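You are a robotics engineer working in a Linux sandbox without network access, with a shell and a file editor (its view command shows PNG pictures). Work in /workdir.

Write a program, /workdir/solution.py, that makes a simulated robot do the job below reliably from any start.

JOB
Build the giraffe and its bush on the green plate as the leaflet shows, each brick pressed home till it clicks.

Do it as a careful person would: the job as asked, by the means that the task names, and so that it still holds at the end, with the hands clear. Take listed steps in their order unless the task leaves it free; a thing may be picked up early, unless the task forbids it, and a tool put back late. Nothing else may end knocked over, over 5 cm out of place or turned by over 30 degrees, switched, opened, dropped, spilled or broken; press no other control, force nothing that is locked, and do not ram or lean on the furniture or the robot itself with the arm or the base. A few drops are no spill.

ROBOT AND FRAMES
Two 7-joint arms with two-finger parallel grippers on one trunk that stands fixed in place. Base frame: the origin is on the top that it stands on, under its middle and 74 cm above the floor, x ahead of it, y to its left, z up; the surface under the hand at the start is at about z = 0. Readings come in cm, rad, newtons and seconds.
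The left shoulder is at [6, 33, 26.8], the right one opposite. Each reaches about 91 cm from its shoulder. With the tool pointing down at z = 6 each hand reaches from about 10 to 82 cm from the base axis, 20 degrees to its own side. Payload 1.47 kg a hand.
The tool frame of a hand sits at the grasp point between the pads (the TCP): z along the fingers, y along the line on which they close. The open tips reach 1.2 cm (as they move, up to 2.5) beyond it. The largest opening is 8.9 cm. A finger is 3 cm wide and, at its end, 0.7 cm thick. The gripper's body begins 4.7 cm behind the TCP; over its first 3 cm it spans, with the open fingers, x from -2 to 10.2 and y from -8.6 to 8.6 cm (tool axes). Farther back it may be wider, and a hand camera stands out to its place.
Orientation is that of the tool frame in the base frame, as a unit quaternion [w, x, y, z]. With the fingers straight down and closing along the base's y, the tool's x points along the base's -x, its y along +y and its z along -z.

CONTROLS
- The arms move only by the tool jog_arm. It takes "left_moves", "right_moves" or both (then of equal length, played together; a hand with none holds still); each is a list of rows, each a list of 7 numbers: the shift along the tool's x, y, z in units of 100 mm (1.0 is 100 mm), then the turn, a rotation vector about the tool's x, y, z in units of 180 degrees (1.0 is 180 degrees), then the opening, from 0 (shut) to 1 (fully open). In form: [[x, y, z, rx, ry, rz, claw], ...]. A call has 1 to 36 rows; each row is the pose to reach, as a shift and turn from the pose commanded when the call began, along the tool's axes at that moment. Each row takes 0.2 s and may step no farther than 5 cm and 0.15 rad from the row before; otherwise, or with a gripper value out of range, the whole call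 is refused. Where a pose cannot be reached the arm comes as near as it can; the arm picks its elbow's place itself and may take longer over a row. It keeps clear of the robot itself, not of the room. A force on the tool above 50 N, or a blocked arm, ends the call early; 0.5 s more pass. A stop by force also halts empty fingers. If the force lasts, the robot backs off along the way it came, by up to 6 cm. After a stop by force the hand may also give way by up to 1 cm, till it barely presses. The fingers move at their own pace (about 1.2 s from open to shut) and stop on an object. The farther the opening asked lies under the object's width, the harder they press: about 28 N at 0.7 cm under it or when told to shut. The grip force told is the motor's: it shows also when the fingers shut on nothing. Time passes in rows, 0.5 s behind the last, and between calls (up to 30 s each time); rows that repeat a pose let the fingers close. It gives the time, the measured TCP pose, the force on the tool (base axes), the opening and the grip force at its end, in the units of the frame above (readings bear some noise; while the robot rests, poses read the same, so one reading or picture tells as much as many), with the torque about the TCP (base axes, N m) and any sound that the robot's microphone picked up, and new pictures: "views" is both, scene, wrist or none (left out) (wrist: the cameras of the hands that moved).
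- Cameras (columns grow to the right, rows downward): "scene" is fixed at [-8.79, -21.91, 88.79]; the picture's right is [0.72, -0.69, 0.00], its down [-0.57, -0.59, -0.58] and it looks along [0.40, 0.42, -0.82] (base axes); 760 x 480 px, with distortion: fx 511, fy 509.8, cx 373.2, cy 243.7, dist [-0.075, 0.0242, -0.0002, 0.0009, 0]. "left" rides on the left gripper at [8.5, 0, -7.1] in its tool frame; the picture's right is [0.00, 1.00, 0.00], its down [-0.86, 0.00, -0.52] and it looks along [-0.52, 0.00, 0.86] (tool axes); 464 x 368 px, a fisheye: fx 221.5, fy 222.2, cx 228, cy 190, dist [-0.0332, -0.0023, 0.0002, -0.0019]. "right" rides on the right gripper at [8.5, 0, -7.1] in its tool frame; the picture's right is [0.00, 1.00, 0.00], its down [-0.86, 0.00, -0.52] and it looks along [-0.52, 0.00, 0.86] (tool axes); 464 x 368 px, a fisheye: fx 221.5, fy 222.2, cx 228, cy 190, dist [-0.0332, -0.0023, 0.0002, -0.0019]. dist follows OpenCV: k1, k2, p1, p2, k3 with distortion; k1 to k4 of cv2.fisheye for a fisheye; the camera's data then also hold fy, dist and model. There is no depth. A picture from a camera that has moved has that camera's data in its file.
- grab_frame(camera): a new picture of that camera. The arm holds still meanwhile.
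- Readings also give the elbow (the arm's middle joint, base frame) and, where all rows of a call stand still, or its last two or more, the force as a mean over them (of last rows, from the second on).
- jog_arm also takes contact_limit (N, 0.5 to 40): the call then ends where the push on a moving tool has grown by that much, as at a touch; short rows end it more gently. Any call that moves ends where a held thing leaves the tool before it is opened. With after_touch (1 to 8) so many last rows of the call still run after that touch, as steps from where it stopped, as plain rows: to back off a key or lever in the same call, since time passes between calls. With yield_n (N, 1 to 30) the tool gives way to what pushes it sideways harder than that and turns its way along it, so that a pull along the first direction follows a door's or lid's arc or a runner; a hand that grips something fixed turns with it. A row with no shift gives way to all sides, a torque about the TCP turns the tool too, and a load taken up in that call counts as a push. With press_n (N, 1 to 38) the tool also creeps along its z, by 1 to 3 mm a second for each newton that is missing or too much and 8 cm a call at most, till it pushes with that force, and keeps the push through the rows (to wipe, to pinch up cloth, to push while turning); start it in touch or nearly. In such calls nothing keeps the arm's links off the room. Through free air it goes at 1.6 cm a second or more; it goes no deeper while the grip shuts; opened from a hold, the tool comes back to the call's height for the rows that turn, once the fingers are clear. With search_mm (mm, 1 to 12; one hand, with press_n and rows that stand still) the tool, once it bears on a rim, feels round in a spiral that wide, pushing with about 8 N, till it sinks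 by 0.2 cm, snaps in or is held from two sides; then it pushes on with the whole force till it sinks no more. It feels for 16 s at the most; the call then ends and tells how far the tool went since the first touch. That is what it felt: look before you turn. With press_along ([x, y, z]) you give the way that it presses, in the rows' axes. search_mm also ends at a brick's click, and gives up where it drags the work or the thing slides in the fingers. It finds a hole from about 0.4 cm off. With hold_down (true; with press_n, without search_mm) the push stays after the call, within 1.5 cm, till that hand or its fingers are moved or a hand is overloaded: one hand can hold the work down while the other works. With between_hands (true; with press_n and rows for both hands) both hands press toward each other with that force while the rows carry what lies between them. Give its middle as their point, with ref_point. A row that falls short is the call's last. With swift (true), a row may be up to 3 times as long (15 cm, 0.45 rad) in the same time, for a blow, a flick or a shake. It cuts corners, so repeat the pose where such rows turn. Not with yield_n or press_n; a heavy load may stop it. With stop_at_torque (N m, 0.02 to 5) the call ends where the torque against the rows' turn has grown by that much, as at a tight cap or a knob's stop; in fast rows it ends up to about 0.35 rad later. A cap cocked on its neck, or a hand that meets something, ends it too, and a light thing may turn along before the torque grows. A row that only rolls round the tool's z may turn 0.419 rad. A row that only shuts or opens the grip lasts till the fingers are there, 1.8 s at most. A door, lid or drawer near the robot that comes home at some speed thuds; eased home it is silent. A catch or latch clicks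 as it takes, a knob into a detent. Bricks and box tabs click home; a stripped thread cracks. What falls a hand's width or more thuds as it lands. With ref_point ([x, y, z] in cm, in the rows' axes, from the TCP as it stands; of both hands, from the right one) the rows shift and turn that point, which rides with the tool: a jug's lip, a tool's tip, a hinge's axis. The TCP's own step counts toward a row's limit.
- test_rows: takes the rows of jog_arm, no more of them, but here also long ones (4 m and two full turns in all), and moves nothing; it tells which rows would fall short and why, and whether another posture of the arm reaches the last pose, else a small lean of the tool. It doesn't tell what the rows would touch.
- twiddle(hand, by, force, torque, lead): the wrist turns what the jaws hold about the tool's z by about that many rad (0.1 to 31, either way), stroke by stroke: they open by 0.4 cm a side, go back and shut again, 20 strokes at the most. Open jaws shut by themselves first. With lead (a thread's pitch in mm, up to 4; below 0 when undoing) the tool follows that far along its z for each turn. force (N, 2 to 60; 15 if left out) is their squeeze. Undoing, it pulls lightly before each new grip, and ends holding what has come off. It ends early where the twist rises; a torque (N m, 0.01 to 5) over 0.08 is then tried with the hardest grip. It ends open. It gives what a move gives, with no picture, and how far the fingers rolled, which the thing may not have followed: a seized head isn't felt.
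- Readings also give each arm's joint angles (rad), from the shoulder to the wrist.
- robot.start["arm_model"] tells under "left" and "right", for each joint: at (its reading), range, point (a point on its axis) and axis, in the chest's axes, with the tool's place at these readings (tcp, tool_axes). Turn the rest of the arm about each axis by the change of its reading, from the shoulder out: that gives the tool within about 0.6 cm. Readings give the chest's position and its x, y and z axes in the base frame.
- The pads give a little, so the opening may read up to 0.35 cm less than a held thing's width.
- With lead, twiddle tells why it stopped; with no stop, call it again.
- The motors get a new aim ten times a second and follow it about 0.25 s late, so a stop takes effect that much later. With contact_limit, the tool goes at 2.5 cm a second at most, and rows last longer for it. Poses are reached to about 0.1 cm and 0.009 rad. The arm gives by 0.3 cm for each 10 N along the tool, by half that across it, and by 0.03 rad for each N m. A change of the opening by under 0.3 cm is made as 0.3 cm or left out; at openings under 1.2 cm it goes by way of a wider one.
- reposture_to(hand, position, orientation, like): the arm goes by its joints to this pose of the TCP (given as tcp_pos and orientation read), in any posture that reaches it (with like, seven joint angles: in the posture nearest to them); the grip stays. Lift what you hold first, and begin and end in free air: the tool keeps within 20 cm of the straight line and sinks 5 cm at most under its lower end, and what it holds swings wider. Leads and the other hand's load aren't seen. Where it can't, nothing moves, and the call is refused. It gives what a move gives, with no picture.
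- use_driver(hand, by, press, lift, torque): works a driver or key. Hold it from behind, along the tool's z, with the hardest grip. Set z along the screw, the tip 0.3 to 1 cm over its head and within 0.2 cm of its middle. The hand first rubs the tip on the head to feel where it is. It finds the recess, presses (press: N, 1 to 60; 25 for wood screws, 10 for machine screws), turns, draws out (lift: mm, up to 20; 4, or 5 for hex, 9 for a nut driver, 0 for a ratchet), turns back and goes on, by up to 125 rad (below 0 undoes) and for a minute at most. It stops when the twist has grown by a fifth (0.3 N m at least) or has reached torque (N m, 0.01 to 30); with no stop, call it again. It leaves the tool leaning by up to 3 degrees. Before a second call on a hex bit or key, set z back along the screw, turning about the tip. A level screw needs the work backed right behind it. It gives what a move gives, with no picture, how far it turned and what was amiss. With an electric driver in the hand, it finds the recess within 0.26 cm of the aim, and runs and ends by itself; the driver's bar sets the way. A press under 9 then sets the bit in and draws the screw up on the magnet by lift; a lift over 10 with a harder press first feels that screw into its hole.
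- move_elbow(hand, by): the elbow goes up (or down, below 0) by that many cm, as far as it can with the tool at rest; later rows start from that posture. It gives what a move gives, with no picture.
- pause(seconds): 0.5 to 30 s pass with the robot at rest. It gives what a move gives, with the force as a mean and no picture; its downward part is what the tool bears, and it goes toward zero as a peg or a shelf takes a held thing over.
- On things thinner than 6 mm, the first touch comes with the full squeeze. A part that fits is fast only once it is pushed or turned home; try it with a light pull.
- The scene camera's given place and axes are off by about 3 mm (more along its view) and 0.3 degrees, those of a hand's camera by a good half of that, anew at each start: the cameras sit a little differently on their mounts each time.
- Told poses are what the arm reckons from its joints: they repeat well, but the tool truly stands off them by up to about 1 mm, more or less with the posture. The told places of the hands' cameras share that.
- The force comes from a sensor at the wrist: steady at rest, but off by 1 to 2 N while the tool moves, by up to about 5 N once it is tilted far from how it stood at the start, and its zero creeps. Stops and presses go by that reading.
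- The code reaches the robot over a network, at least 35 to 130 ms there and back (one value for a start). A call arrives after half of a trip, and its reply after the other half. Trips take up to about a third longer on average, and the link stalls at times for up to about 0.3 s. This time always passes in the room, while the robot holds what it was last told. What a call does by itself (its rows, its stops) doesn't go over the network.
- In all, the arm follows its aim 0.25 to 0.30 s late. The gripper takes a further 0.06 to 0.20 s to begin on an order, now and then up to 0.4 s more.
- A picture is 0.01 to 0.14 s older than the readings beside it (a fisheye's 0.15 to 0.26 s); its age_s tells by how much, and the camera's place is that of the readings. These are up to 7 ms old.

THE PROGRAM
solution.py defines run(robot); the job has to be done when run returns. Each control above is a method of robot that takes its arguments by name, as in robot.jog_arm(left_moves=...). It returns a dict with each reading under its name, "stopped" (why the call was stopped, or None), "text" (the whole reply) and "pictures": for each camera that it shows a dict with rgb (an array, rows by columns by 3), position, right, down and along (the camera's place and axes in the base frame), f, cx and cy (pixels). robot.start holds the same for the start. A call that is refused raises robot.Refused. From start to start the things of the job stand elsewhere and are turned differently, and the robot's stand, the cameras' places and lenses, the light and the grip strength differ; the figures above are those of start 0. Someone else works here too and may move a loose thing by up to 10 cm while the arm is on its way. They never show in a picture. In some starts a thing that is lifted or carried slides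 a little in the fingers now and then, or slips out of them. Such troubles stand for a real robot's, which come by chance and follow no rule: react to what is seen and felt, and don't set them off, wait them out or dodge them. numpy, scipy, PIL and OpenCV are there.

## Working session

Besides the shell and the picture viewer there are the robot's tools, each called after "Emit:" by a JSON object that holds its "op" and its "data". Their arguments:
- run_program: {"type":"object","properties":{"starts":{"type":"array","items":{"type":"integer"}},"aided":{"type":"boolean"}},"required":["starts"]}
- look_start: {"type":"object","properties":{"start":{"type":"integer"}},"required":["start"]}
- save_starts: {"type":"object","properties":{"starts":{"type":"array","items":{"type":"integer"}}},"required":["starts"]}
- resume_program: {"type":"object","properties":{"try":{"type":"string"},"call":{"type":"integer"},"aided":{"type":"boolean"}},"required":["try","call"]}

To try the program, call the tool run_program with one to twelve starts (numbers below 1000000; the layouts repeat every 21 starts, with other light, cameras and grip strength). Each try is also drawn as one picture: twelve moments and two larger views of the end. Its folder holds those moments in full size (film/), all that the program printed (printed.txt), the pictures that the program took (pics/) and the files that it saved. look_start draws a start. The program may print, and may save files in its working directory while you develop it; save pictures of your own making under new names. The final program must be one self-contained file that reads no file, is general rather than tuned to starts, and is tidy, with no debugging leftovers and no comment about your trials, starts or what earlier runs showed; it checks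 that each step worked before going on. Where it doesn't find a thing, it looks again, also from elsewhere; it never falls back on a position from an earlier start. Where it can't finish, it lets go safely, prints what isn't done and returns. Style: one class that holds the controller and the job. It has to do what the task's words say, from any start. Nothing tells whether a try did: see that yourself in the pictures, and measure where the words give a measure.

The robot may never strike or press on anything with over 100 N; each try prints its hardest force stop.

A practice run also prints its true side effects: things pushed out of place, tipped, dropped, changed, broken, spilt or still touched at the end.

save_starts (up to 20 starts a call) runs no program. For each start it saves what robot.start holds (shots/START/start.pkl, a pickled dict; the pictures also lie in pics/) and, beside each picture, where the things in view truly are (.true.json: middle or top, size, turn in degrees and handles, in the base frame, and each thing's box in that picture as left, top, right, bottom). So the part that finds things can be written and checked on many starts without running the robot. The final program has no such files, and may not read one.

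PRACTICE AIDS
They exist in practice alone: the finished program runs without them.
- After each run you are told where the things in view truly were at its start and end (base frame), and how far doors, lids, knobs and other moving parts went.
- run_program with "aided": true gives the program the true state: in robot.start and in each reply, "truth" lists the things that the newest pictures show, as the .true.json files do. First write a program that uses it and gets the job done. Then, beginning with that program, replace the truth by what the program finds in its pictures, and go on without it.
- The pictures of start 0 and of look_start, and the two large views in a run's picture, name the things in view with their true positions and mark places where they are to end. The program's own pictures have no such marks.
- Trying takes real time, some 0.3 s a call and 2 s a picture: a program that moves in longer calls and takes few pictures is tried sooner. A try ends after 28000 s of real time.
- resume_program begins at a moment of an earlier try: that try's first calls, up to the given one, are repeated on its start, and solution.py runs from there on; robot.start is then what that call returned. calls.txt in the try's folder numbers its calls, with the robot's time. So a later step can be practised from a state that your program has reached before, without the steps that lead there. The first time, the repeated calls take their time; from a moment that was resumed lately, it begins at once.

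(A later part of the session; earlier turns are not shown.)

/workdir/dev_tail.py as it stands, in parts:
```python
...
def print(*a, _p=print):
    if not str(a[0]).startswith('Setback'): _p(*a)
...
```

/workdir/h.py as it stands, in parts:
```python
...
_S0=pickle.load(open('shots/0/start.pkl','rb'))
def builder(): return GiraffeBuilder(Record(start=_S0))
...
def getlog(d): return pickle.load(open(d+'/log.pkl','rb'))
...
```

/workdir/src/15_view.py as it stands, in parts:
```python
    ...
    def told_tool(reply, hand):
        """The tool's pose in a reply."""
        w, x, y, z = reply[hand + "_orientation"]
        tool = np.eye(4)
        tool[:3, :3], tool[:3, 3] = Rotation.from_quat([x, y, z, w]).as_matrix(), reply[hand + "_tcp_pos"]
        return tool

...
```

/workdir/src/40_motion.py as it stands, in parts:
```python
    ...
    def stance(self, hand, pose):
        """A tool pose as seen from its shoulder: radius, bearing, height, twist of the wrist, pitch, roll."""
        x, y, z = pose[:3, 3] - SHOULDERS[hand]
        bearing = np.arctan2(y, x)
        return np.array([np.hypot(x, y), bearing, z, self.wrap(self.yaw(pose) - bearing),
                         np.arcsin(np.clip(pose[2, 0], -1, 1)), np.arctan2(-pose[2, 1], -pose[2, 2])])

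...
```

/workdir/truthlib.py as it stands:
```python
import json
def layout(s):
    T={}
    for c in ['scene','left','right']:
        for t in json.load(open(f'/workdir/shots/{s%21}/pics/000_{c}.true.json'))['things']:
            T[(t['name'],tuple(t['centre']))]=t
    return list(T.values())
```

```bash
cd /workdir; cut -c1-200 runs/021_start14/trace.txt | tail -n +76 | head -90
```

```text
  #364 strays [('2x2 round/3', ([30.2, 35.6, -0. ]), 1.91, 20)]
  #369 strays [('2x2 round/2', ([30.4, 35.8,  0. ]), 1.97, 22)]
  #374 strays [('2x2 round/3', ([30.2, 35.5, -0. ]), 1.86, 19)]
  #380 strays [('2x2 round/2', ([30.4, 35.9,  0. ]), 1.98, 22)]
  #386 strays [('2x2 round/3', ([30.2, 35.5, -0. ]), 1.92, 20)]
  #391 strays [('2x2 round/2', ([30.4, 35.9,  0. ]), 1.94, 22)]
  #397 strays [('2x2 round/3', ([30.1, 35.6, -0. ]), 1.89, 20)]
  #402 strays [('2x2 round/2', ([30.4, 35.9,  0. ]), 2.01, 22)]
  #408 strays [('2x2 round/3', ([30.2, 35.5, -0. ]), 1.84, 19)]
  #414 strays [('2x2 round/2', ([30.4, 35.9,  0. ]), 1.98, 22)]
  #420 strays [('2x2 round/3', ([30.2, 35.5, -0. ]), 1.91, 20)]
  #425 strays [('2x2 round/2', ([30.4, 35.9,  0. ]), 1.98, 22)]
  #431 strays [('2x2 round/3', ([30.1, 35.5, -0. ]), 1.92, 20)]
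  #436 strays [('2x2 round/2', ([30.4, 35.9,  0. ]), 2.02, 22)]
  #442 strays [('2x2 round/3', ([30.2, 35.5, -0. ]), 1.91, 20)]
  #447 strays [('2x2 round/2', ([30.4, 35.9,  0. ]), 2.01, 22)]
  #453 strays [('2x2 round/3', ([30.1, 35.5, -0. ]), 1.96, 20)]
  #458 strays [('2x2 round/2', ([30.4, 35.9,  0. ]), 1.99, 22)]
  #464 strays [('2x2 round/3', ([30.2, 35.6, -0. ]), 1.85, 20)]
  #469 strays [('2x2 slope/4', ([36.2, 29. ,  0.1]), 1.82, 23)]
  #474 strays [('2x2 slope/4', ([36.3, 28.9,  0.2]), 1.91, 18)]
  #474 move left y2x2 slope/4 [36.33 28.93  0.22] tilt0.2 m1.91 rg19 r31 psi54 p0 gap4.7 cost28.8 ROUGH [-0.19  1.21  0.  ]
  #478 set_down
  #486 t727.9 stopped in row 11 (left hand): the force on the tool changed by as much as was asked; the commanded pose now l [] [34.53  3.4   3.34] F [0.2, 0.4, 1.2] gap 3.15
  #488 strays [('2x2 slope/4', ([34.,  4.,  0.]), 1.98, 19)]
  #488 move left y2x2 slope/4 [33.99  4.02  0.01] tilt0.0 m1.98 rg19 r40 psi1 p0 gap4.7 cost28.3 ROUGH [-0.    1.21  0.  ]
  #492 set_down
  #497 t744.6 stopped in row 12 (left hand): the force on the tool changed by as much as was asked; the commanded pose now l [] [34.15  3.73  3.14] F [0.2, 0.0, 0.9] gap 3.15
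  #499 strays [('2x2 slope/4', ([34.3,  3.6,  0.1]), 1.96, 18)]
  #499 move left y2x2 slope/4 [34.32  3.63  0.07] tilt0.1 m1.96 rg19 r41 psi-0 p0 gap4.7 cost28.2 ROUGH [-0.07  1.2   0.  ]
  #503 set_down
  #508 t761.3 stopped in row 12 (left hand): the force on the tool changed by as much as was asked; the commanded pose now l [] [34.39  3.65  3.25] F [0.0, 0.0, 0.9] gap 3.15
  #510 strays [('2x2 slope/4', ([34.4,  3.7,  0.1]), 1.96, 18)]
  #510 move left y2x2 slope/4 [34.41  3.67  0.11] tilt0.1 m1.96 rg19 r41 psi-0 p0 gap4.7 cost28.2 ROUGH [-0.1  1.2  0. ]
  #514 set_down
  #518 t776.7 stopped in row 12 (left hand): the force on the tool changed by as much as was asked; the commanded pose now l [] [34.25  3.56  3.25] F [0.3, 0.2, 1.0] gap 3.15
  #520 strays [('2x2 slope/4', ([34.2,  3.6,  0.1]), 2.05, 18)]
  #520 move left y2x2 slope/4 [34.24  3.62  0.09] tilt0.1 m2.05 rg19 r41 psi0 p0 gap4.7 cost28.2 ROUGH [-0.09  1.2   0.  ]
  #524 set_down
  #528 t792.0 stopped in row 11 (left hand): the force on the tool changed by as much as was asked; the commanded pose now l [] [34.33  3.62  3.24] F [0.5, 0.2, 1.0] gap 3.15
  #530 strays [('2x2 slope/4', ([34.3,  3.7,  0.1]), 2.06, 18)]
  #530 move left y2x2 slope/4 [34.31  3.67  0.09] tilt0.1 m2.06 rg19 r41 psi0 p-0 gap4.7 cost28.2 ROUGH [-0.09  1.21  0.  ]
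  #534 set_down
  #538 t807.5 stopped in row 12 (left hand): the force on the tool changed by as much as was asked; the commanded pose now l [] [34.39  3.66  3.22] F [0.2, 0.2, 1.3] gap 3.15
  #540 strays [('2x2 slope/4', ([34.5,  3.7,  0.1]), 2.0, 18)]
  #540 move left y2x2 slope/4 [34.45  3.66  0.12] tilt0.1 m2.00 rg19 r41 psi-0 p0 gap4.7 cost28.2 ROUGH [-0.11  1.21  0.  ]
  #544 set_down
  #548 t822.9 stopped in row 11 (left hand): the force on the tool changed by as much as was asked; the commanded pose now l [] [34.45  3.61  3.28] F [0.5, -0.1, 1.0] gap 3.15
  #550 strays [('2x2 slope/4', ([34.2,  3.9,  0.1]), 2.0, 19)]
  #550 move left y2x2 slope/4 [34.22  3.92  0.08] tilt0.1 m2.00 rg19 r40 psi-0 p0 gap4.7 cost28.3 ROUGH [-0.08  1.21  0.  ]
  #554 set_down
  #558 t838.5 stopped in row 12 (left hand): the force on the tool changed by as much as was asked; the commanded pose now l [] [34.39  3.63  3.23] F [0.5, 0.0, 1.1] gap 3.15
DROP brown 1x1 round t842.0
  #560 gather {('lime', '2x2 round'): array([31.1 , 36.78,  0.  ]), ('yellow', '2x2 slope'): array([34.18,  3.79,  0.  ])}
  #560 strays [('2x2 round/2', ([30.4, 35.9,  0. ]), 1.94, 20)]
  #565 strays [('2x2 round/3', ([30.2, 35.5, -0. ]), 1.93, 19)]
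  #571 strays [('2x2 round/2', ([30.4, 35.9,  0. ]), 1.97, 22)]
  #577 strays [('2x2 round/3', ([30.1, 35.5, -0. ]), 1.95, 20)]
  #582 strays [('2x2 round/2', ([30.4, 35.9,  0. ]), 1.97, 22)]
  #588 strays [('2x2 round/3', ([30.1, 35.5, -0. ]), 1.9, 20)]
  #593 strays [('2x2 round/2', ([30.5, 35.9,  0. ]), 2.02, 22)]
  #599 strays [('2x2 round/3', ([30.2, 35.5, -0. ]), 1.9, 20)]
  #605 strays [('2x2 round/2', ([30.4, 35.9,  0. ]), 1.96, 22)]
  #611 strays [('2x2 round/3', ([30.1, 35.5, -0. ]), 1.92, 20)]
  #617 strays [('2x2 round/2', ([30.4, 35.9,  0.1]), 2.02, 22)]
  #623 strays [('2x2 round/3', ([30.2, 35.5, -0. ]), 1.88, 20)]
  #628 strays [('2x2 round/2', ([30.5, 35.9,  0. ]), 2.02, 22)]
  #633 strays [('2x2 round/3', ([30.1, 35.5, -0. ]), 1.92, 20)]
  #638 strays [('2x2 round/2', ([30.4, 35.9,  0. ]), 1.95, 22)]
  #644 strays [('2x2 round/3', ([30.1, 35.5, -0. ]), 1.91, 20)]
  #649 strays [('2x2 round/2', ([30.4, 35.9,  0. ]), 2.0, 22)]
  #655 strays [('2x2 round/2', ([30.4, 35.9,  0. ]), 2.0, 22)]
  #655 move left l2x2 round/2 [30.43 35.86  0.04] tilt0.0 m2.00 rg23 r25 psi44 p-25 gap4.7 cost20.6 ROUGH [0.99 0.11 0.  ]
  #659 set_down
  #666 t992.3 stopped in row 15 (left hand): the force on the tool changed by as much as was asked; the commanded pose now l [] [29.09 34.04  2.92] F [-0.3, 0.1, 1.4] gap 3.08
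  #668 strays [('2x2 round', ([30.6, 36. ,  0. ]), 2.04, 22)]
  #668 strays [('2x2 slope/4', ([34.3,  3.7,  0.1]), 1.97, 18)]
  #673 strays [('2x2 slope/4', ([34.3,  3.8,  0.1]), 1.99, 18)]
  #673 move left y2x2 slope/4 [34.31  3.78  0.07] tilt0.1 m1.99 rg19 r41 psi0 p0 gap4.7 cost28.1 ROUGH [-0.07  1.2   0.  ]
  #677 set_down
  #682 t1016.4 stopped in row 12 (left hand): the force on the tool changed by as much as was asked; the commanded pose now l [] [34.36  3.66  3.3 ] F [-0.1, -0.2, 1.1] gap 3.15
  #684 strays [('2x2 slope/4', ([34.3,  3.8,  0.1]), 1.9, 18)]
  #684 move left y2x2 slope/4 [34.31  3.76  0.11] tilt0.1 m1.90 rg19 r41 psi-0 p0 gap4.7 cost28.3 ROUGH [-0.09  1.22  0.  ]
  #688 set_down
  #693 t1033.1 stopped in row 11 (left hand): the force on the tool changed by as much as was asked; the commanded pose now l [] [34.37  3.54  3.28] F [-0.1, -0.2, 1.3] gap 3.15
  #695 strays [('2x2 slope/4', ([34.3,  3.7,  0.1]), 1.96, 18)]
  #695 move left y2x2 slope/4 [34.28  3.71  0.1 ] tilt0.1 m1.96 rg19 r41 psi-0 p0 gap4.7 cost28.3 ROUGH [-0.08  1.21  0.  ]
  #699 set_down
  #704 t1049.4 stopped in row 10 (left hand): the force on the tool changed by as much as was asked; the commanded pose now l [] [34.26  3.63  3.29] F [-0.1, -0.1, 1.1] gap 3.15
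  #706 strays [('2x2 slope/4', ([34.2,  3.7,  0.1]), 2.0, 18)]
```

```bash
cd /workdir; cut -c1-200 runs/021_start9/trace.txt | head -130
```

```text
#10 survey plate [28.99 17.19] -104 leaflet [41. 17.] ['b1x1 round', 'b1x1 round?', 'b2x2', 'b2x2', 'l2x2 round', 'o2x2', 'o2x2', 'o2x2', 'y2x2', 'y2x2', 'y2x2', 'y2x2', 'y2x2 slope', 'y2x2 slope', 'y
NEAR
  test: left hand would fall short: row 7 (row 7: the arm would meet the robot's body; short by 1.7 cm and 0.0 rad; no clear posture reaches the last pose fro
  #15 nohover left r10 psi0 p-32 [16.01 35.13  5.16]
  #22 move left y2x2 slope [15.62 34.2   0.  ] tilt0.0 m2.03 rg21 r11 psi-73 p-0 roll-37 gap0.0 cost3.4 DRAG[ 6.36 -6.36]
  #28 gather {('yellow', '2x2 slope'): array([21.99, 27.84,  0.  ])}
  #28 strays [('2x2 slope', ([14.3, 29.4,  0. ]), 1.48, 25)]
  #32 move left y2x2 [29.74 36.83  0.  ] tilt0.0 m2.05 rg19 r24 psi10 p-0 gap4.7 cost16.1 ROUGH [-0.  0.  0.]
  #36 set_down
  #41 t82.2 stopped in row 12 (left hand): the force on the tool changed by as much as was asked; the commanded pose now l [] [32.03 34.49  3.07] F [0.0, 0.1, 0.2] gap 3.16
DROP yellow 2x2 slope t85.6
  #48 move left y2x2 slope [36.56 41.07  0.  ] tilt0.0 m2.08 rg19 r32 psi56 p-0 gap4.7 cost16.6 ROUGH [-0.  0.  0.]
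  #59 RECOVER
  #61 gather {('yellow', '2x2 slope'): array([28.73, 13.16,  0.  ])}
  #61 look_at [47.18 -5.61  0.05] (12, 20, 30)
  #66 look_at [14.29 29.36  0.  ] (30,)
  #70 look_at [28.73 13.16  0.  ] (24, 30, 35)
  #74 look_at [14.29 29.36  0.  ] (30,)
  #78 look_at [36.18 24.2   0.  ] (24, 30, 35)
  #80 look_at [14.29 29.36  0.  ] (30,)
  #83 look_at [22.04 24.2   0.  ] (24, 30, 35)
  #85 look_at [14.29 29.36  0.  ] (30,)
  #87 look_at [22.04 10.06  0.  ] (24, 30, 35)
  #91 look_at [14.29 29.36  0.  ] (30,)
  #95 look_at [36.18 10.06  0.  ] (24, 30, 35)
  #99 look_at [14.29 29.36  0.  ] (30,)
#113 survey plate [29.17 17.11] -105 leaflet [41.5 16.5] ['b1x1 round', 'b1x1 round', 'b2x2', 'b2x2', 'l2x2 round', 'o2x2', 'o2x2', 'o2x2', 'y2x2 slope', 'y2x2 slope', 'y2x2 slope', 'y2x2 slope', 'y2x
  #113 look_at [32.19 34.62  0.  ] (12, 20, 30)
  #121 look_at [28.98 14.64  0.98] (12, 20, 30)
  #125 look_at [14.31 29.59  0.  ] (12, 20, 30)
  #128 strays [('2x2 slope', ([23.7, 55.5,  0. ]), 2.15, 40), ('2x2 slope', ([17.2, 50.5,  0. ]), 2.1, 42), ('2x6', ([18.1, -7.5,  0. ]), 2.17, 40), ('2x3', ([8.2, 5.5, 0. ]), 2.08, 43), ('2x2', ([36.
  #132 look_at [17.22 50.49  0.  ] (12, 20, 30)
  #136 look_at [14.31 29.37  0.  ] (12, 20, 30)
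  #141 strays [('2x6', ([18.1, -7.5,  0. ]), 2.17, 40), ('2x3', ([8.2, 5.5, 0. ]), 2.08, 43), ('2x3 slope', ([23.1,  2.8,  0. ]), 2.11, 24), ('2x2', ([32.2, 34.5,  0. ]), 2.25, 23), ('2x2 slope/0', ([
  #146 look_at [14.35 29.38  0.  ] (12, 20, 30)
  #151 strays [('2x6', ([18.1, -7.5,  0. ]), 2.17, 40), ('2x3', ([8.2, 5.5, 0. ]), 2.08, 43), ('2x3 slope', ([23.1,  2.8,  0. ]), 2.11, 24), ('2x2', ([23.7, 55.3,  0. ]), 2.3, 19), ('2x2', ([36.1, 48.
  #155 look_at [14.39 29.33  0.  ] (12, 20, 30)
  #160 strays [('2x6', ([18.1, -7.5,  0. ]), 2.17, 40), ('2x3', ([8.2, 5.5, 0. ]), 2.08, 43), ('2x3 slope', ([23.1,  2.8,  0. ]), 2.11, 24), ('2x2', ([23.7, 55.3,  0. ]), 2.3, 19), ('2x2', ([36.1, 48.
  #164 look_at [14.41 29.34  0.  ] (12, 20, 30)
  #169 strays [('2x6', ([18.1, -7.5,  0. ]), 2.17, 40), ('2x3', ([8.2, 5.5, 0. ]), 2.08, 43), ('2x3 slope', ([23.1,  2.8,  0. ]), 2.11, 24), ('2x2', ([23.7, 55.3,  0. ]), 2.3, 19), ('2x2', ([36.1, 48.
  #173 look_at [14.33 29.37  0.  ] (12, 20, 30)
  #178 strays [('2x6', ([18.1, -7.5,  0. ]), 2.17, 40), ('2x3', ([8.2, 5.5, 0. ]), 2.08, 43), ('2x3 slope', ([23.1,  2.8,  0. ]), 2.11, 24), ('2x2', ([23.7, 55.3,  0. ]), 2.3, 19), ('2x2', ([36.1, 48.
  #182 look_at [14.41 29.33  0.  ] (12, 20, 30)
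  #187 strays [('2x6', ([18.1, -7.5,  0. ]), 2.17, 40), ('2x3', ([8.2, 5.5, 0. ]), 2.08, 43), ('2x3 slope', ([23.1,  2.8,  0. ]), 2.11, 24), ('2x2', ([23.7, 55.3,  0. ]), 2.3, 19), ('2x2', ([36.1, 48.
  #191 look_at [14.32 29.38  0.  ] (12, 20, 30)
  #196 strays [('2x6', ([18.1, -7.5,  0. ]), 2.17, 40), ('2x3', ([8.2, 5.5, 0. ]), 2.08, 43), ('2x3 slope', ([23.1,  2.8,  0. ]), 2.11, 24), ('2x2', ([23.7, 55.3,  0. ]), 2.3, 19), ('2x2', ([36.1, 48.
  #200 look_at [14.34 29.37  0.  ] (12, 20, 30)
  #205 strays [('2x6', ([18.1, -7.5,  0. ]), 2.17, 40), ('2x3', ([8.2, 5.5, 0. ]), 2.08, 43), ('2x3 slope', ([23.1,  2.8,  0. ]), 2.11, 24), ('2x2', ([23.7, 55.3,  0. ]), 2.3, 19), ('2x2', ([36.1, 48.
  #209 look_at [14.33 29.4   0.  ] (12, 20, 30)
  #214 strays [('2x6', ([18.1, -7.5,  0. ]), 2.17, 40), ('2x3', ([8.2, 5.5, 0. ]), 2.08, 43), ('2x3 slope', ([23.1,  2.8,  0. ]), 2.11, 24), ('2x2', ([23.7, 55.3,  0. ]), 2.3, 19), ('2x2', ([36.1, 48.
  #218 look_at [14.36 29.39  0.  ] (12, 20, 30)
  #223 strays [('2x6', ([18.1, -7.5,  0. ]), 2.17, 40), ('2x3', ([8.2, 5.5, 0. ]), 2.08, 43), ('2x3 slope', ([23.1,  2.8,  0. ]), 2.11, 24), ('2x2', ([23.7, 55.3,  0. ]), 2.3, 19), ('2x2', ([36.1, 48.
  #227 look_at [14.33 29.41  0.  ] (12, 20, 30)
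  #232 strays [('2x6', ([18.1, -7.5,  0. ]), 2.17, 40), ('2x3', ([8.2, 5.5, 0. ]), 2.08, 43), ('2x3 slope', ([23.1,  2.8,  0. ]), 2.11, 24), ('2x2', ([23.7, 55.3,  0. ]), 2.3, 19), ('2x2', ([36.1, 48.
  #236 look_at [14.36 29.38  0.  ] (12, 20, 30)
  #241 strays [('2x6', ([18.1, -7.5,  0. ]), 2.17, 40), ('2x3', ([8.2, 5.5, 0. ]), 2.08, 43), ('2x3 slope', ([23.1,  2.8,  0. ]), 2.11, 24), ('2x2', ([23.7, 55.3,  0. ]), 2.3, 19), ('2x2', ([36.1, 48.
  #245 look_at [14.39 29.33  0.  ] (12, 20, 30)
  #250 strays [('2x6', ([18.1, -7.5,  0. ]), 2.17, 40), ('2x3', ([8.2, 5.5, 0. ]), 2.08, 43), ('2x3 slope', ([23.1,  2.8,  0. ]), 2.11, 24), ('2x2', ([23.7, 55.3,  0. ]), 2.3, 19), ('2x2', ([36.1, 48.
  #254 look_at [14.36 29.37  0.  ] (12, 20, 30)
  #259 strays [('2x6', ([18.1, -7.5,  0. ]), 2.17, 40), ('2x3', ([8.2, 5.5, 0. ]), 2.08, 43), ('2x3 slope', ([23.1,  2.8,  0. ]), 2.11, 24), ('2x2', ([23.7, 55.3,  0. ]), 2.3, 19), ('2x2', ([36.1, 48.
  #263 look_at [14.34 29.39  0.  ] (12, 20, 30)
  #268 strays [('2x6', ([18.1, -7.5,  0. ]), 2.17, 40), ('2x3', ([8.2, 5.5, 0. ]), 2.08, 43), ('2x3 slope', ([23.1,  2.8,  0. ]), 2.11, 24), ('2x2', ([23.7, 55.3,  0. ]), 2.3, 19), ('2x2', ([36.1, 48.
  #272 look_at [14.36 29.39  0.  ] (12, 20, 30)
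  #277 strays [('2x6', ([18.1, -7.5,  0. ]), 2.17, 40), ('2x3', ([8.2, 5.5, 0. ]), 2.08, 43), ('2x3 slope', ([23.1,  2.8,  0. ]), 2.11, 24), ('2x2', ([23.7, 55.3,  0. ]), 2.3, 19), ('2x2', ([36.1, 48.
  #281 look_at [14.39 29.33  0.  ] (12, 20, 30)
  #286 strays [('2x6', ([18.1, -7.5,  0. ]), 2.17, 40), ('2x3', ([8.2, 5.5, 0. ]), 2.08, 43), ('2x3 slope', ([23.1,  2.8,  0. ]), 2.11, 24), ('2x2', ([23.7, 55.3,  0. ]), 2.3, 19), ('2x2', ([36.1, 48.
  #290 look_at [14.34 29.38  0.  ] (12, 20, 30)
  #295 strays [('2x6', ([18.1, -7.5,  0. ]), 2.17, 40), ('2x3', ([8.2, 5.5, 0. ]), 2.08, 43), ('2x3 slope', ([23.1,  2.8,  0. ]), 2.11, 24), ('2x2', ([23.7, 55.3,  0. ]), 2.3, 19), ('2x2', ([36.1, 48.
  #299 look_at [14.36 29.37  0.  ] (12, 20, 30)
  #304 strays [('2x6', ([18.1, -7.5,  0. ]), 2.17, 40), ('2x3', ([8.2, 5.5, 0. ]), 2.08, 43), ('2x3 slope', ([23.1,  2.8,  0. ]), 2.11, 24), ('2x2', ([23.7, 55.3,  0. ]), 2.3, 19), ('2x2', ([36.1, 48.
DROP brown 1x1 round t427.3
  #308 gather {('yellow', '2x2 slope'): array([28.73, 13.16,  0.  ])}
  #308 look_at [14.34 29.35  0.  ] (12, 20, 30)
  #313 strays [('2x6', ([18.1, -7.5,  0. ]), 2.17, 40), ('2x3', ([8.2, 5.5, 0. ]), 2.08, 43), ('2x3 slope', ([23.1,  2.8,  0. ]), 2.11, 24), ('2x2', ([23.7, 55.3,  0. ]), 2.3, 19), ('2x2', ([36.1, 48.
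  #317 look_at [14.34 29.42  0.  ] (12, 20, 30)
  #322 strays [('2x6', ([18.1, -7.5,  0. ]), 2.17, 40), ('2x3', ([8.2, 5.5, 0. ]), 2.08, 43), ('2x3 slope', ([23.1,  2.8,  0. ]), 2.11, 24), ('2x2', ([23.7, 55.3,  0. ]), 2.3, 19), ('2x2', ([36.1, 48.
  #326 look_at [14.33 29.38  0.  ] (12, 20, 30)
  #331 strays [('2x6', ([18.1, -7.5,  0. ]), 2.17, 40), ('2x3', ([8.2, 5.5, 0. ]), 2.08, 43), ('2x3 slope', ([23.1,  2.8,  0. ]), 2.11, 24), ('2x2', ([23.7, 55.3,  0. ]), 2.3, 19), ('2x2', ([36.1, 48.
  #335 look_at [14.35 29.34  0.  ] (12, 20, 30)
  #340 strays [('2x6', ([18.1, -7.5,  0. ]), 2.17, 40), ('2x3', ([8.2, 5.5, 0. ]), 2.08, 43), ('2x3 slope', ([23.1,  2.8,  0. ]), 2.11, 24), ('2x2', ([23.7, 55.3,  0. ]), 2.3, 19), ('2x2', ([36.1, 48.
  #344 look_at [14.34 29.35  0.  ] (12, 20, 30)
  #349 strays [('2x6', ([18.1, -7.5,  0. ]), 2.17, 40), ('2x3', ([8.2, 5.5, 0. ]), 2.08, 43), ('2x3 slope', ([23.1,  2.8,  0. ]), 2.11, 24), ('2x2', ([23.7, 55.3,  0. ]), 2.3, 19), ('2x2', ([36.1, 48.
  #353 look_at [14.35 29.35  0.  ] (12, 20, 30)
  #358 strays [('2x6', ([18.1, -7.5,  0. ]), 2.17, 40), ('2x3', ([8.2, 5.5, 0. ]), 2.08, 43), ('2x3 slope', ([23.1,  2.8,  0. ]), 2.11, 24), ('2x2', ([23.7, 55.3,  0. ]), 2.3, 19), ('2x2', ([36.1, 48.
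  #362 look_at [14.32 29.4   0.  ] (12, 20, 30)
  #367 strays [('2x6', ([18.1, -7.5,  0. ]), 2.17, 40), ('2x3', ([8.2, 5.5, 0. ]), 2.08, 43), ('2x3 slope', ([23.1,  2.8,  0. ]), 2.11, 24), ('2x2', ([23.7, 55.3,  0. ]), 2.3, 19), ('2x2', ([36.1, 48.
  #371 look_at [14.36 29.38  0.  ] (12, 20, 30)
  #376 strays [('2x6', ([18.1, -7.5,  0. ]), 2.17, 40), ('2x3', ([8.2, 5.5, 0. ]), 2.08, 43), ('2x3 slope', ([23.1,  2.8,  0. ]), 2.11, 24), ('2x2', ([23.7, 55.3,  0. ]), 2.3, 19), ('2x2', ([36.1, 48.
  #380 look_at [14.38 29.34  0.  ] (12, 20, 30)
  #385 strays [('2x6', ([18.1, -7.5,  0. ]), 2.17, 40), ('2x3', ([8.2, 5.5, 0. ]), 2.08, 43), ('2x3 slope', ([23.1,  2.8,  0. ]), 2.11, 24), ('2x2', ([23.7, 55.3,  0. ]), 2.3, 19), ('2x2', ([36.1, 48.
  #389 look_at [14.33 29.38  0.  ] (12, 20, 30)
  #394 strays [('2x6', ([18.1, -7.5,  0. ]), 2.17, 40), ('2x3', ([8.2, 5.5, 0. ]), 2.08, 43), ('2x3 slope', ([23.1,  2.8,  0. ]), 2.11, 24), ('2x2', ([23.7, 55.3,  0. ]), 2.3, 19), ('2x2', ([36.1, 48.
  #398 look_at [14.38 29.35  0.  ] (12, 20, 30)
  #403 strays [('2x6', ([18.1, -7.5,  0. ]), 2.17, 40), ('2x3', ([8.2, 5.5, 0. ]), 2.08, 43), ('2x3 slope', ([23.1,  2.8,  0. ]), 2.11, 24), ('2x2', ([23.7, 55.3,  0. ]), 2.3, 19), ('2x2', ([36.1, 48.
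  #407 look_at [14.31 29.38  0.  ] (12, 20, 30)
  #412 strays [('2x6', ([18.1, -7.5,  0. ]), 2.17, 40), ('2x3', ([8.2, 5.5, 0. ]), 2.08, 43), ('2x3 slope', ([23.1,  2.8,  0. ]), 2.11, 24), ('2x2', ([23.7, 55.3,  0. ]), 2.3, 19), ('2x2', ([36.1, 48.
  #416 look_at [14.35 29.38  0.  ] (12, 20, 30)
  #421 strays [('2x6', ([18.1, -7.5,  0. ]), 2.17, 40), ('2x3', ([8.2, 5.5, 0. ]), 2.08, 43), ('2x3 slope', ([23.1,  2.8,  0. ]), 2.11, 24), ('2x2', ([23.7, 55.3,  0. ]), 2.3, 19), ('2x2', ([36.1, 48.
  #425 look_at [14.3  29.44  0.  ] (12, 20, 30)
  #430 strays [('2x6', ([18.1, -7.5,  0. ]), 2.17, 40), ('2x3', ([8.2, 5.5, 0. ]), 2.08, 43), ('2x3 slope', ([23.1,  2.8,  0. ]), 2.11, 24), ('2x2', ([23.7, 55.3,  0. ]), 2.3, 19), ('2x2', ([36.1, 48.
  #434 look_at [14.37 29.33  0.  ] (12, 20, 30)
  #439 strays [('2x6', ([18.1, -7.5,  0. ]), 2.17, 40), ('2x3', ([8.2, 5.5, 0. ]), 2.08, 43), ('2x3 slope', ([23.1,  2.8,  0. ]), 2.11, 24), ('2x2', ([23.7, 55.3,  0. ]), 2.3, 19), ('2x2', ([36.1, 48.
  #443 look_at [14.35 29.4   0.  ] (12, 20, 30)
  #448 strays [('2x6', ([18.1, -7.5,  0. ]), 2.17, 40), ('2x3', ([8.2, 5.5, 0. ]), 2.08, 43), ('2x3 slope', ([23.1,  2.8,  0. ]), 2.11, 24), ('2x2', ([23.7, 55.3,  0. ]), 2.3, 19), ('2x2', ([36.1, 48.
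  #452 look_at [14.31 29.39  0.  ] (12, 20, 30)
  #457 strays [('2x6', ([18.1, -7.5,  0. ]), 2.17, 40), ('2x3', ([8.2, 5.5, 0. ]), 2.08, 43), ('2x3 slope', ([23.1,  2.8,  0. ]), 2.11, 24), ('2x2', ([23.7, 55.3,  0. ]), 2.3, 19), ('2x2', ([36.1, 48.
  #461 look_at [14.36 29.37  0.  ] (12, 20, 30)
  #466 strays [('2x6', ([18.1, -7.5,  0. ]), 2.17, 40), ('2x3', ([8.2, 5.5, 0. ]), 2.08, 43), ('2x3 slope', ([23.1,  2.8,  0. ]), 2.11, 24), ('2x2', ([23.7, 55.3,  0. ]), 2.3, 19), ('2x2', ([36.1, 48.
  #470 look_at [14.34 29.38  0.  ] (12, 20, 30)
  #475 strays [('2x6', ([18.1, -7.5,  0. ]), 2.17, 40), ('2x3', ([8.2, 5.5, 0. ]), 2.08, 43), ('2x3 slope', ([23.1,  2.8,  0. ]), 2.11, 24), ('2x2', ([23.7, 55.3,  0. ]), 2.3, 19), ('2x2', ([36.1, 48.
  #479 look_at [14.35 29.38  0.  ] (12, 20, 30)
  #484 strays [('2x6', ([18.1, -7.5,  0. ]), 2.17, 40), ('2x3', ([8.2, 5.5, 0. ]), 2.08, 43), ('2x3 slope', ([23.1,  2.8,  0. ]), 2.11, 24), ('2x2', ([23.7, 55.3,  0. ]), 2.3, 19), ('2x2', ([36.1, 48.
  #493 move left b1x1 round [30.86 41.87  0.  ] tilt0.0 m1.68 rg19 r26 psi20 p-0 gap3.1 cost16.3 ROUGH [-0.  0.  0.]
  test: left hand would fall short: row 6, 7 (row 6: joint 4 at its end (1 is at the shoulder); short by 2.1 cm and 0.07 rad; another posture of the arm reach
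  test: left hand would fall short: row 6, 7 (row 6: joint 4 at its end (1 is at the shoulder); short by 2.1 cm and 0.07 rad; another posture of the arm reach
  #509 RECOVER
  #511 gather {('yellow', '2x2 slope'): array([28.73, 13.16,  0.  ]), ('brown', '1x1 round'): array([15.99, 10.08,  0.  ])}
  #511 look_at [14.4  29.31  0.  ] (12, 20, 30)
  #519 strays [('2x3 slope', ([23.1,  2.8,  0. ]), 2.11, 24), ('2x2', ([23.7, 55.3,  0. ]), 2.3, 19), ('2x2 slope/0', ([29. , 14.7,  1.1]), 2.24, 18), ('2x2', ([36.1, 48.8,  0. ]), 2.38, 16), ('2x2', 
  #525 look_at [14.27 29.41  0.  ] (12, 20, 30)
  #530 strays [('2x3 slope', ([23.1,  2.8,  0. ]), 2.11, 24), ('2x2', ([23.7, 55.3,  0. ]), 2.3, 19), ('2x2 slope/0', ([29. , 14.7,  1.1]), 2.24, 18), ('2x2', ([36.1, 48.8,  0. ]), 2.38, 16), ('2x2', 
  #534 look_at [14.36 29.38  0.  ] (12, 20, 30)
  #539 strays [('2x3 slope', ([23.1,  2.8,  0. ]), 2.11, 24), ('2x2', ([23.7, 55.3,  0. ]), 2.3, 19), ('2x2 slope/0', ([29. , 14.7,  1.1]), 2.24, 18), ('2x2', ([36.1, 48.8,  0. ]), 2.38, 16), ('2x2', 
  #543 look_at [14.36 29.39  0.  ] (12, 20, 30)
  #548 strays [('2x3 slope', ([23.1,  2.8,  0. ]), 2.11, 24), ('2x2', ([23.7, 55.3,  0. ]), 2.3, 19), ('2x2 slope/0', ([29. , 14.7,  1.1]), 2.24, 18), ('2x2', ([36.1, 48.8,  0. ]), 2.38, 16), ('2x2', 
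  #552 look_at [14.32 29.39  0.  ] (12, 20, 30)
  #557 strays [('2x3 slope', ([23.1,  2.8,  0. ]), 2.11, 24), ('2x2', ([23.7, 55.3,  0. ]), 2.3, 19), ('2x2 slope/0', ([29. , 14.7,  1.1]), 2.24, 18), ('2x2', ([36.1, 48.8,  0. ]), 2.38, 16), ('2x2', 
  #561 look_at [14.35 29.35  0.  ] (12, 20, 30)
  #566 strays [('2x3 slope', ([23.1,  2.8,  0. ]), 2.11, 24), ('2x2', ([23.7, 55.3,  0. ]), 2.3, 19), ('2x2 slope/0', ([29. , 14.7,  1.1]), 2.24, 18), ('2x2', ([36.1, 48.8,  0. ]), 2.38, 16), ('2x2', 
  #570 look_at [14.36 29.35  0.  ] (12, 20, 30)
```

```bash
cd /workdir; cat > tv.sh <<'E'
#!/bin/sh
# compact trace view: tv.sh dir [width]
grep -v -e ' strays ' -e 'the force on the tool changed' -e ' set_down$' $1/trace.txt | sed -e 's/array//g; s/  */ /g; s/\[ /[/g' | cut -c1-${2:-150} | awk '{k=$0; gsub(/[#0-9.\-]+/,"",k); if(k==p){n++; if(n<2)print} else {if(n>=2)print "   ...x" n+1; n=0; print}; p=k}'
E
chmod +x tv.sh; ./tv.sh runs/021_start18 | head -90; python - <<'E'
from truthlib import layout
for t in layout(9): print(t['name'], t['centre'], t['yaw'])
E
```

```text
#10 survey plate [27.04 16.21] -81 leaflet [43.5 12.5] ['b1x1 round?', 'b1x1 round?', 'b2x2', 'b2x2', 'l2x2 round', 'o2x2', 'o2x2', 'o2x2', 'y2x2', 'y
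NEAR
 #94 move left y2x2 slope [15.54 34.75 0. ] tilt0.0 m2.01 rg21 r10 psi-90 p0 roll-37 gap0.0 cost3.5 DRAG[5.8 1.55]
 #100 gather {('yellow', '2x2 slope'): ([21.34, 36.3 , 0. ])}
 #106 move left y2x2 slope [34.12 40.71 0. ] tilt0.0 m1.97 rg19 r29 psi-16 p-0 gap4.7 cost16.2 ROUGH [-0. 0. 0.]
DROP yellow 2x6 t199.9
 #123 move left y2x6 [19.59 -8.64 0. ] tilt0.0 m2.20 rg19 r44 psi88 p0 gap4.7 cost16.9 ROUGH [0. 0. 0.]
 #134 RECOVER
 #136 gather {('yellow', '2x6'): ([32.97, 28.99, 0. ])}
 #136 look_at [32.97 28.99 0. ] (24, 30, 35)
 #141 look_at [34.11 23.31 0. ] (24, 30, 35)
   ...x5
 #157 move left y2x6/1 [28.18 33.87 0.11] tilt0.0 m1.76 rg19 r22 psi67 p-25 gap4.7 cost20.3 ROUGH [0.99 0.12 0. ]
 test: left hand would fall short: row 6, 7 (row 6: the arm would meet the robot's body; short by 2.3 cm and 0.052 rad; another posture of the arm rea
 #167 nohover left r45 psi96 p57 [16.91 -10.15 5.95]
 test: left hand would fall short: row 4, 5, 6, 7 (row 4: the arm would meet the other arm; short by 0.5 cm and 0.052 rad; another posture of the arm 
 #176 nohover left r43 psi93 p-25 [20.51 -7.88 8.84]
 test: left hand would fall short: row 5, 6, 7, 8 (row 5: the arm would meet the other arm; short by 0.7 cm and 0.105 rad; another posture of the arm 
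 #178 nohover left r43 psi93 p-25 [20.51 -7.88 9.84]
 test: left hand would fall short: row 4, 5, 6, 7, 8 (row 4: the arm would meet the other arm; short by 0.7 cm and 0.087 rad; another posture of the a
 #180 nohover left r43 psi92 p-33 [21.54 -7.44 8.87]
 test: left hand would fall short: row 5, 6, 7, 8, 9 (row 5: the arm would meet the other arm; short by 0.9 cm and 0.105 rad; another posture of the a
 #182 nohover left r43 psi92 p-33 [21.54 -7.44 9.87]
 test: left hand would fall short: row 4, 5, 6 (row 4: the arm would meet the other arm; short by 0.4 cm and 0.052 rad; another posture of the arm rea
 #184 nohover left r43 psi94 p-15 [20.24 -7.99 8.73]
 test: left hand would fall short: row 4, 5, 6 (row 4: the arm would meet the other arm; short by 0.5 cm and 0.07 rad; another posture of the arm reac
 #186 nohover left r43 psi94 p-15 [20.24 -7.99 9.73]
 test: left hand would fall short: row 1, 2, 3, 4, 5, 6, 7 (row 1: the arm would meet the other arm; short by 0.5 cm and 0.07 rad; another posture of 
 #191 nohover left r43 psi94 p-0 [19.82 -8.17 8.4 ]
 test: left hand would fall short: row 1, 2, 3 (row 1: the arm would meet the other arm; short by 0.5 cm and 0.07 rad; another posture of the arm reac
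 #196 nohover left r43 psi94 p-0 [19.82 -8.17 9.4 ]
 test: left hand would fall short: row 1, 2, 3, 4 (row 1: the arm would meet the other arm; short by 0.5 cm and 0.07 rad; another posture of the arm r
 #198 nohover left r43 psi93 p-15 [21.07 -7.64 8.73]
 test: left hand would fall short: row 1, 2, 3, 4 (row 1: the arm would meet the other arm; short by 0.4 cm and 0.052 rad; another posture of the arm 
 #200 nohover left r43 psi95 p-15 [19.41 -8.34 8.73]
 test: left hand would fall short: row 2, 3, 4 (row 2: the arm would meet the other arm; short by 0.5 cm and 0.07 rad; another posture of the arm reac
 #202 nohover left r43 psi95 p-15 [19.41 -8.34 9.73]
 test: left hand would fall short: row 2, 3, 4 (row 2: the arm would meet the other arm; short by 0.7 cm and 0.07 rad; another posture of the arm reac
 #204 nohover left r43 psi93 p-15 [21.07 -7.64 9.73]
 test: left hand would fall short: row 2, 3, 4, 5 (row 2: the arm would meet the other arm; short by 0.6 cm and 0.087 rad; another posture of the arm 
 #206 nohover left r43 psi95 p-25 [19.68 -8.23 9.84]
 test: left hand would fall short: row 1, 2, 3, 4, 5 (row 1: the arm would meet the other arm; short by 0.5 cm and 0.07 rad; another posture of the ar
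 #208 nohover left r43 psi95 p-25 [19.68 -8.23 8.84]
 test: left hand would fall short: row 1 (row 1: the arm would meet the other arm; short by 0.7 cm and 0.07 rad; no clear posture reaches the last pos
 #210 nohover left r43 psi93 p-0 [20.64 -7.82 8.4 ]
 test: left hand would fall short: row 1 (row 1: the arm would meet the other arm; short by 0.4 cm and 0.07 rad; no clear posture reaches the last pos
 #212 nohover left r44 psi96 p-0 [18.99 -8.52 8.4 ]
 test: left hand would fall short: row 1, 2, 3, 4, 5 (row 1: the arm would meet the other arm; short by 0.4 cm and 0.07 rad; another posture of the ar
 #214 nohover left r44 psi96 p-0 [18.99 -8.52 9.4 ]
 test: left hand would fall short: row 1, 2, 3, 4, 5 (row 1: the arm would meet the other arm; short by 0.7 cm and 0.07 rad; another posture of the ar
 #216 nohover left r43 psi93 p-0 [20.64 -7.82 9.4 ]
 test: left hand would fall short: row 1 (row 1: the arm would meet the other arm; short by 1.9 cm and 0.0 rad; no clear posture reaches the last pose
 #218 nohover left r43 psi-88 p57 [21.61 -7.41 8.61]
 test: left hand would fall short: row 1 (row 1: the arm would meet the other arm; short by 1.2 cm and 0.0 rad; no clear posture reaches the last pose
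 #220 nohover left r43 psi-88 p57 [21.61 -7.41 9.61]
DROP brown 1x1 round t311.5
 #220 gather {('yellow', '2x6'): ([21.58, -7.47, 0. ])}
 test: left hand would fall short: row 1 (row 1: the arm would meet the other arm; short by 1.9 cm and 0.0 rad; no clear posture reaches the last pose
 #222 nohover left r43 psi-87 p47 [20.61 -7.84 8.78]
 test: left hand would fall short: row 1 (row 1: the arm would meet the other arm; short by 1.2 cm and 0.0 rad; no clear posture reaches the last pose
 #224 nohover left r43 psi-87 p47 [20.61 -7.84 9.78]
 test: left hand would fall short: row 1 (row 1: the arm would meet the other arm; short by 1.9 cm and 0.0 rad; no clear posture reaches the last pose
 #226 nohover left r43 psi-87 p35 [20.76 -7.77 8.87]
 test: left hand would fall short: row 1 (row 1: the arm would meet the other arm; short by 1.2 cm and 0.0 rad; no clear posture reaches the last pose
 #228 nohover left r43 psi-87 p35 [20.76 -7.77 9.87]
 test: left hand would fall short: row 1 (row 1: the arm would meet the other arm; short by 1.9 cm and 0.0 rad; no clear posture reaches the last pose
 #230 nohover left r43 psi-89 p57 [22.44 -7.06 8.61]
 test: left hand would fall short: row 1 (row 1: the arm would meet the other arm; short by 1.2 cm and 0.0 rad; no clear posture reaches the last pose
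 #232 nohover left r43 psi-89 p57 [22.44 -7.06 9.61]
 test: left hand would fall short: row 1 (row 1: the arm would meet the other arm; short by 1.9 cm and 0.0 rad; no clear posture reaches the last pose
 #234 nohover left r43 psi-86 p20 [20.38 -7.93 8.8 ]
 test: left hand would fall short: row 1 (row 1: the arm would meet the other arm; short by 1.9 cm and 0.0 rad; no clear posture reaches the last pose
 #236 nohover left r43 psi-86 p35 [19.93 -8.12 8.87]
 test: left hand would fall short: row 1 (row 1: the arm would meet the other arm; short by 1.2 cm and 0.0 rad; no clear posture reaches the last pose
 #238 nohover left r43 psi-86 p35 [19.93 -8.12 9.87]
 test: left hand would fall short: row 1 (row 1: the arm would meet the other arm; short by 1.2 cm and 0.0 rad; no clear posture reaches the last pose
 #240 nohover left r43 psi-86 p20 [20.38 -7.93 9.8 ]
 test: left hand would fall short: row 1 (row 1: the arm would meet the other arm; short by 1.9 cm and 0.0 rad; no clear posture reaches the last pose
 #242 nohover left r43 psi-88 p35 [21.59 -7.42 8.87]
 test: left hand would fall short: row 1, 2, 3, 4 (row 1: the arm would meet the other arm; short by 1.0 cm and 0.0 rad; another posture of the arm re
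 #244 nohover left r43 psi-88 p35 [21.59 -7.42 9.87]
 test: left hand would fall short: row 1 (row 1: the arm would meet the other arm; short by 1.2 cm and 0.0 rad; no clear posture reaches the last pose
 #246 nohover left r43 psi-85 p47 [19.78 -8.19 9.78]
 test: left hand would fall short: row 1, 2, 3 (row 1: the arm would meet the other arm; short by 0.3 cm and 0.052 rad; another posture of the arm rea
 #248 nohover left r43 psi95 p20 [19.25 -8.41 8.8 ]
 test: left hand would fall short: row 1, 2, 3 (row 1: the arm would meet the other arm; short by 0.3 cm and 0.052 rad; another posture of the arm rea
 #250 nohover left r43 psi95 p20 [19.25 -8.41 9.8 ]
 test: left hand would fall short: row 1 (row 1: the arm would meet the other arm; short by 1.9 cm and 0.0 rad; no clear posture reaches the last pose
 #252 nohover left r43 psi-85 p47 [19.78 -8.19 8.78]
 test: left hand would fall short: row 1 (row 1: the arm would meet the other arm; short by 1.9 cm and 0.0 rad; no clear posture reaches the last pose
green base plate [29.0, 17.2, 0.5] -104.0
brown two-by-two brick [8.1, 42.1, 1.2] 16.0
brown two-by-two brick [23.4, 45.7, 1.2] 107.0
light green round brick [24.0, 34.5, 1.2] 178.0
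yellow two-by-two brick [29.7, 36.8, 1.2] 19.0
yellow two-by-two brick [36.0, 48.8, 1.2] 165.0
yellow two-by-six brick [18.1, -7.5, 1.2] 135.0
yellow two-by-two sloped brick [36.5, 41.1, 1.2] -109.0
orange two-by-two brick [30.1, 48.8, 1.2] -175.0
yellow two-by-two brick [17.3, 50.2, 1.2] -105.0
yellow two-by-two sloped brick [15.6, 34.2, 1.2] -121.0
orange two-by-two brick [23.4, 39.9, 1.2] -94.0
yellow two-by-two brick [23.7, 55.3, 1.2] 169.0
orange two-by-two brick [9.6, 52.8, 1.2] -146.0
yellow two-by-three brick [8.2, 5.6, 1.2] -58.0
yellow two-by-three sloped brick [23.2, 2.8, 1.2] -164.0
```

```bash
cd /workdir; ./tv.sh runs/021_start10 190 | tail -60
```

```text
 #297 RECOVER
 #299 RECOVER
 #301 gather {('yellow', '2x6'): ([22.06, 8.98, 0. ])}
 #301 look_at [21.29 16.06 0.05] (12, 20, 30)
 test: right hand would fall short: row 1, 2, 3, 4 (row 1: joint 1 at its end (1 is at the shoulder); short by 1.5 cm and 0.052 rad; another posture of the a
!! #303 travel: RuntimeError('the right hand finds no way aside')
 #303 RECOVER
 #305 RECOVER
 #307 gather {('yellow', '2x6'): ([22.06, 8.98, 0. ])}
 #307 look_at [21.29 16.06 0.05] (12, 20, 30)
 test: right hand would fall short: row 1, 2, 3, 4 (row 1: joint 1 at its end (1 is at the shoulder); short by 1.5 cm and 0.052 rad; another posture of the a
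!! #309 travel: RuntimeError('the right hand finds no way aside')
 #309 RECOVER
 #311 RECOVER
 #313 gather {('yellow', '2x6'): ([22.06, 8.98, 0. ])}
 #313 look_at [21.29 16.06 0.05] (12, 20, 30)
 test: right hand would fall short: row 1, 2, 3, 4 (row 1: joint 1 at its end (1 is at the shoulder); short by 1.5 cm and 0.052 rad; another posture of the a
!! #315 travel: RuntimeError('the right hand finds no way aside')
DROP brown 1x1 round t423.1
 #315 gather {('yellow', '2x6'): ([22.06, 8.98, 0. ])}
 #315 look_at [21.29 16.06 0.05] (12, 20, 30)
 test: right hand would fall short: row 1, 2, 3, 4 (row 1: joint 1 at its end (1 is at the shoulder); short by 1.5 cm and 0.052 rad; another posture of the a
!! #317 travel: RuntimeError('the right hand finds no way aside')
 #317 RECOVER
 #319 gather {('yellow', '2x6'): ([22.06, 8.98, 0. ])}
 #319 look_at [21.29 16.06 0.05] (12, 20, 30)
 test: right hand would fall short: row 1, 2, 3, 4 (row 1: joint 1 at its end (1 is at the shoulder); short by 1.5 cm and 0.052 rad; another posture of the a
!! #321 travel: RuntimeError('the right hand finds no way aside')
 #321 RECOVER
 #323 gather {('yellow', '2x6'): ([22.06, 8.98, 0. ])}
 #323 look_at [21.29 16.06 0.05] (12, 20, 30)
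 test: right hand would fall short: row 1, 2, 3, 4 (row 1: joint 1 at its end (1 is at the shoulder); short by 1.5 cm and 0.052 rad; another posture of the a
!! #325 travel: RuntimeError('the right hand finds no way aside')
 #325 RECOVER
 #327 gather {('yellow', '2x6'): ([22.06, 8.98, 0. ])}
 #327 look_at [21.29 16.06 0.05] (12, 20, 30)
 test: right hand would fall short: row 1, 2, 3, 4 (row 1: joint 1 at its end (1 is at the shoulder); short by 1.5 cm and 0.052 rad; another posture of the a
!! #329 travel: RuntimeError('the right hand finds no way aside')
DROP yellow 2x2 t429.8
 #329 gather {('yellow', '2x6'): ([22.06, 8.98, 0. ])}
 #329 look_at [21.29 16.06 0.05] (12, 20, 30)
 test: right hand would fall short: row 1, 2, 3, 4 (row 1: joint 1 at its end (1 is at the shoulder); short by 1.5 cm and 0.052 rad; another posture of the a
!! #331 travel: RuntimeError('the right hand finds no way aside')
 #331 RECOVER
 #333 gather {('yellow', '2x6'): ([22.06, 8.98, 0. ])}
 #333 look_at [21.29 16.06 0.05] (12, 20, 30)
 test: right hand would fall short: row 1, 2, 3, 4 (row 1: joint 1 at its end (1 is at the shoulder); short by 1.5 cm and 0.052 rad; another posture of the a
!! #335 travel: RuntimeError('the right hand finds no way aside')
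 #335 RECOVER
 #337 gather {('yellow', '2x6'): ([22.06, 8.98, 0. ])}
 #337 look_at [21.29 16.06 0.05] (12, 20, 30)
 test: right hand would fall short: row 1, 2, 3, 4 (row 1: joint 1 at its end (1 is at the shoulder); short by 1.5 cm and 0.052 rad; another posture of the a
!! #339 travel: RuntimeError('the right hand finds no way aside')
 #339 RECOVER
 #341 gather {('yellow', '2x6'): ([22.06, 8.98, 0. ])}
 #341 look_at [21.29 16.06 0.05] (12, 20, 30)
 test: right hand would fall short: row 1, 2, 3, 4 (row 1: joint 1 at its end (1 is at the shoulder); short by 1.5 cm and 0.052 rad; another posture of the a
!! #343 travel: RuntimeError('the right hand finds no way aside')
 test: right hand would fall short: row 1, 2, 3, 4 (row 1: joint 1 at its end (1 is at the shoulder); short by 1.5 cm and 0.052 rad; another posture of the a
END built 0 calls 345 t 437.3 cpu 33
```

```bash
cd /workdir; cat > /tmp/a.py <<'E'
import sys; sys.path.insert(0,'/workdir')
from h import *
L=getlog('runs/021_start10')
B=builder()
last=None
for r in L:
    h=r['state']['hand']
    if r['n']>150 and r['n']<300:
        s=B.stance(h,B.told_tool(r,h)); j=np.array(r[h+'_joint angles'])
        if last is None or np.abs(j-last).max()>0.5 or r['call']!='jog_arm': print(r['n'],r['call'],h,'r%.0f b%.2f z%.0f tw%.2f p%.2f ro%.2f'%tuple(s),j.round(2),r[h+'_elbow']); last=j
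for h in ('left',):
    for j in _S0['arm_model'][h]['joints'] if 'joints' in _S0['arm_model'][h] else [_S0['arm_model'][h]]: print(j)
E
python /tmp/a.py 2>&1 | cut -c1-900; ./tv.sh runs/021_start10 230 | sed -n '/DROP yellow 2x6/,/no way aside/p' | head -40
```

```text
151 jog_arm right r41 b1.10 z9 tw0.94 p0.43 ro-0.32 [ 0.67 -0.06  0.57  2.66  1.48  0.09 -2.17] [6.17, -29.2, 56.3]
152 move_elbow right r41 b1.10 z9 tw0.94 p0.43 ro-0.32 [ 0.67 -0.06  0.57  2.66  1.48  0.09 -2.17] [6.17, -29.2, 56.3]
154 jog_arm right r41 b1.09 z7 tw1.50 p0.67 ro-0.50 [ 0.51  0.04  0.36  2.65  1.65  0.64 -3.04] [10.4, -28.49, 55.9]
Traceback (most recent call last):
  File "/tmp/a.py", line 9, in <module>
    s=B.stance(h,B.told_tool(r,h)); j=np.array(r[h+'_joint angles'])
                 ~~~~~~~~~~~^^^^^
  File "<string>", line 253, in told_tool
KeyError: 'right_orientation'
DROP yellow 2x6 t368.7
 #267 move right y2x6 [22.13 -52.82 0. ] tilt0.0 m2.28 rg19 r26 psi18 p0 gap4.7 cost16.2 ROUGH [0. 0. 0.]
 #281 RECOVER
 #283 gather {('yellow', '2x6'): ([22.06, 8.98, 0. ])}
 #283 look_at [21.29 16.06 0.05] (12, 20, 30)
 test: right hand would fall short: row 14 (row 14: joint 1 at its end (1 is at the shoulder); short by 3.2 cm and 0.122 rad; another posture of the arm reac
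 test: right hand would fall short: row 14 (row 14: joint 1 at its end (1 is at the shoulder); short by 3.2 cm and 0.122 rad; another posture of the arm reac
 test: right hand would fall short: row 2, 3, 4, 5, 6 (row 2: joint 1, 5 at its end (1 is at the shoulder); short by 2.1 cm and 0.105 rad; another posture of
!! #297 travel: RuntimeError('the right hand finds no way aside')
```

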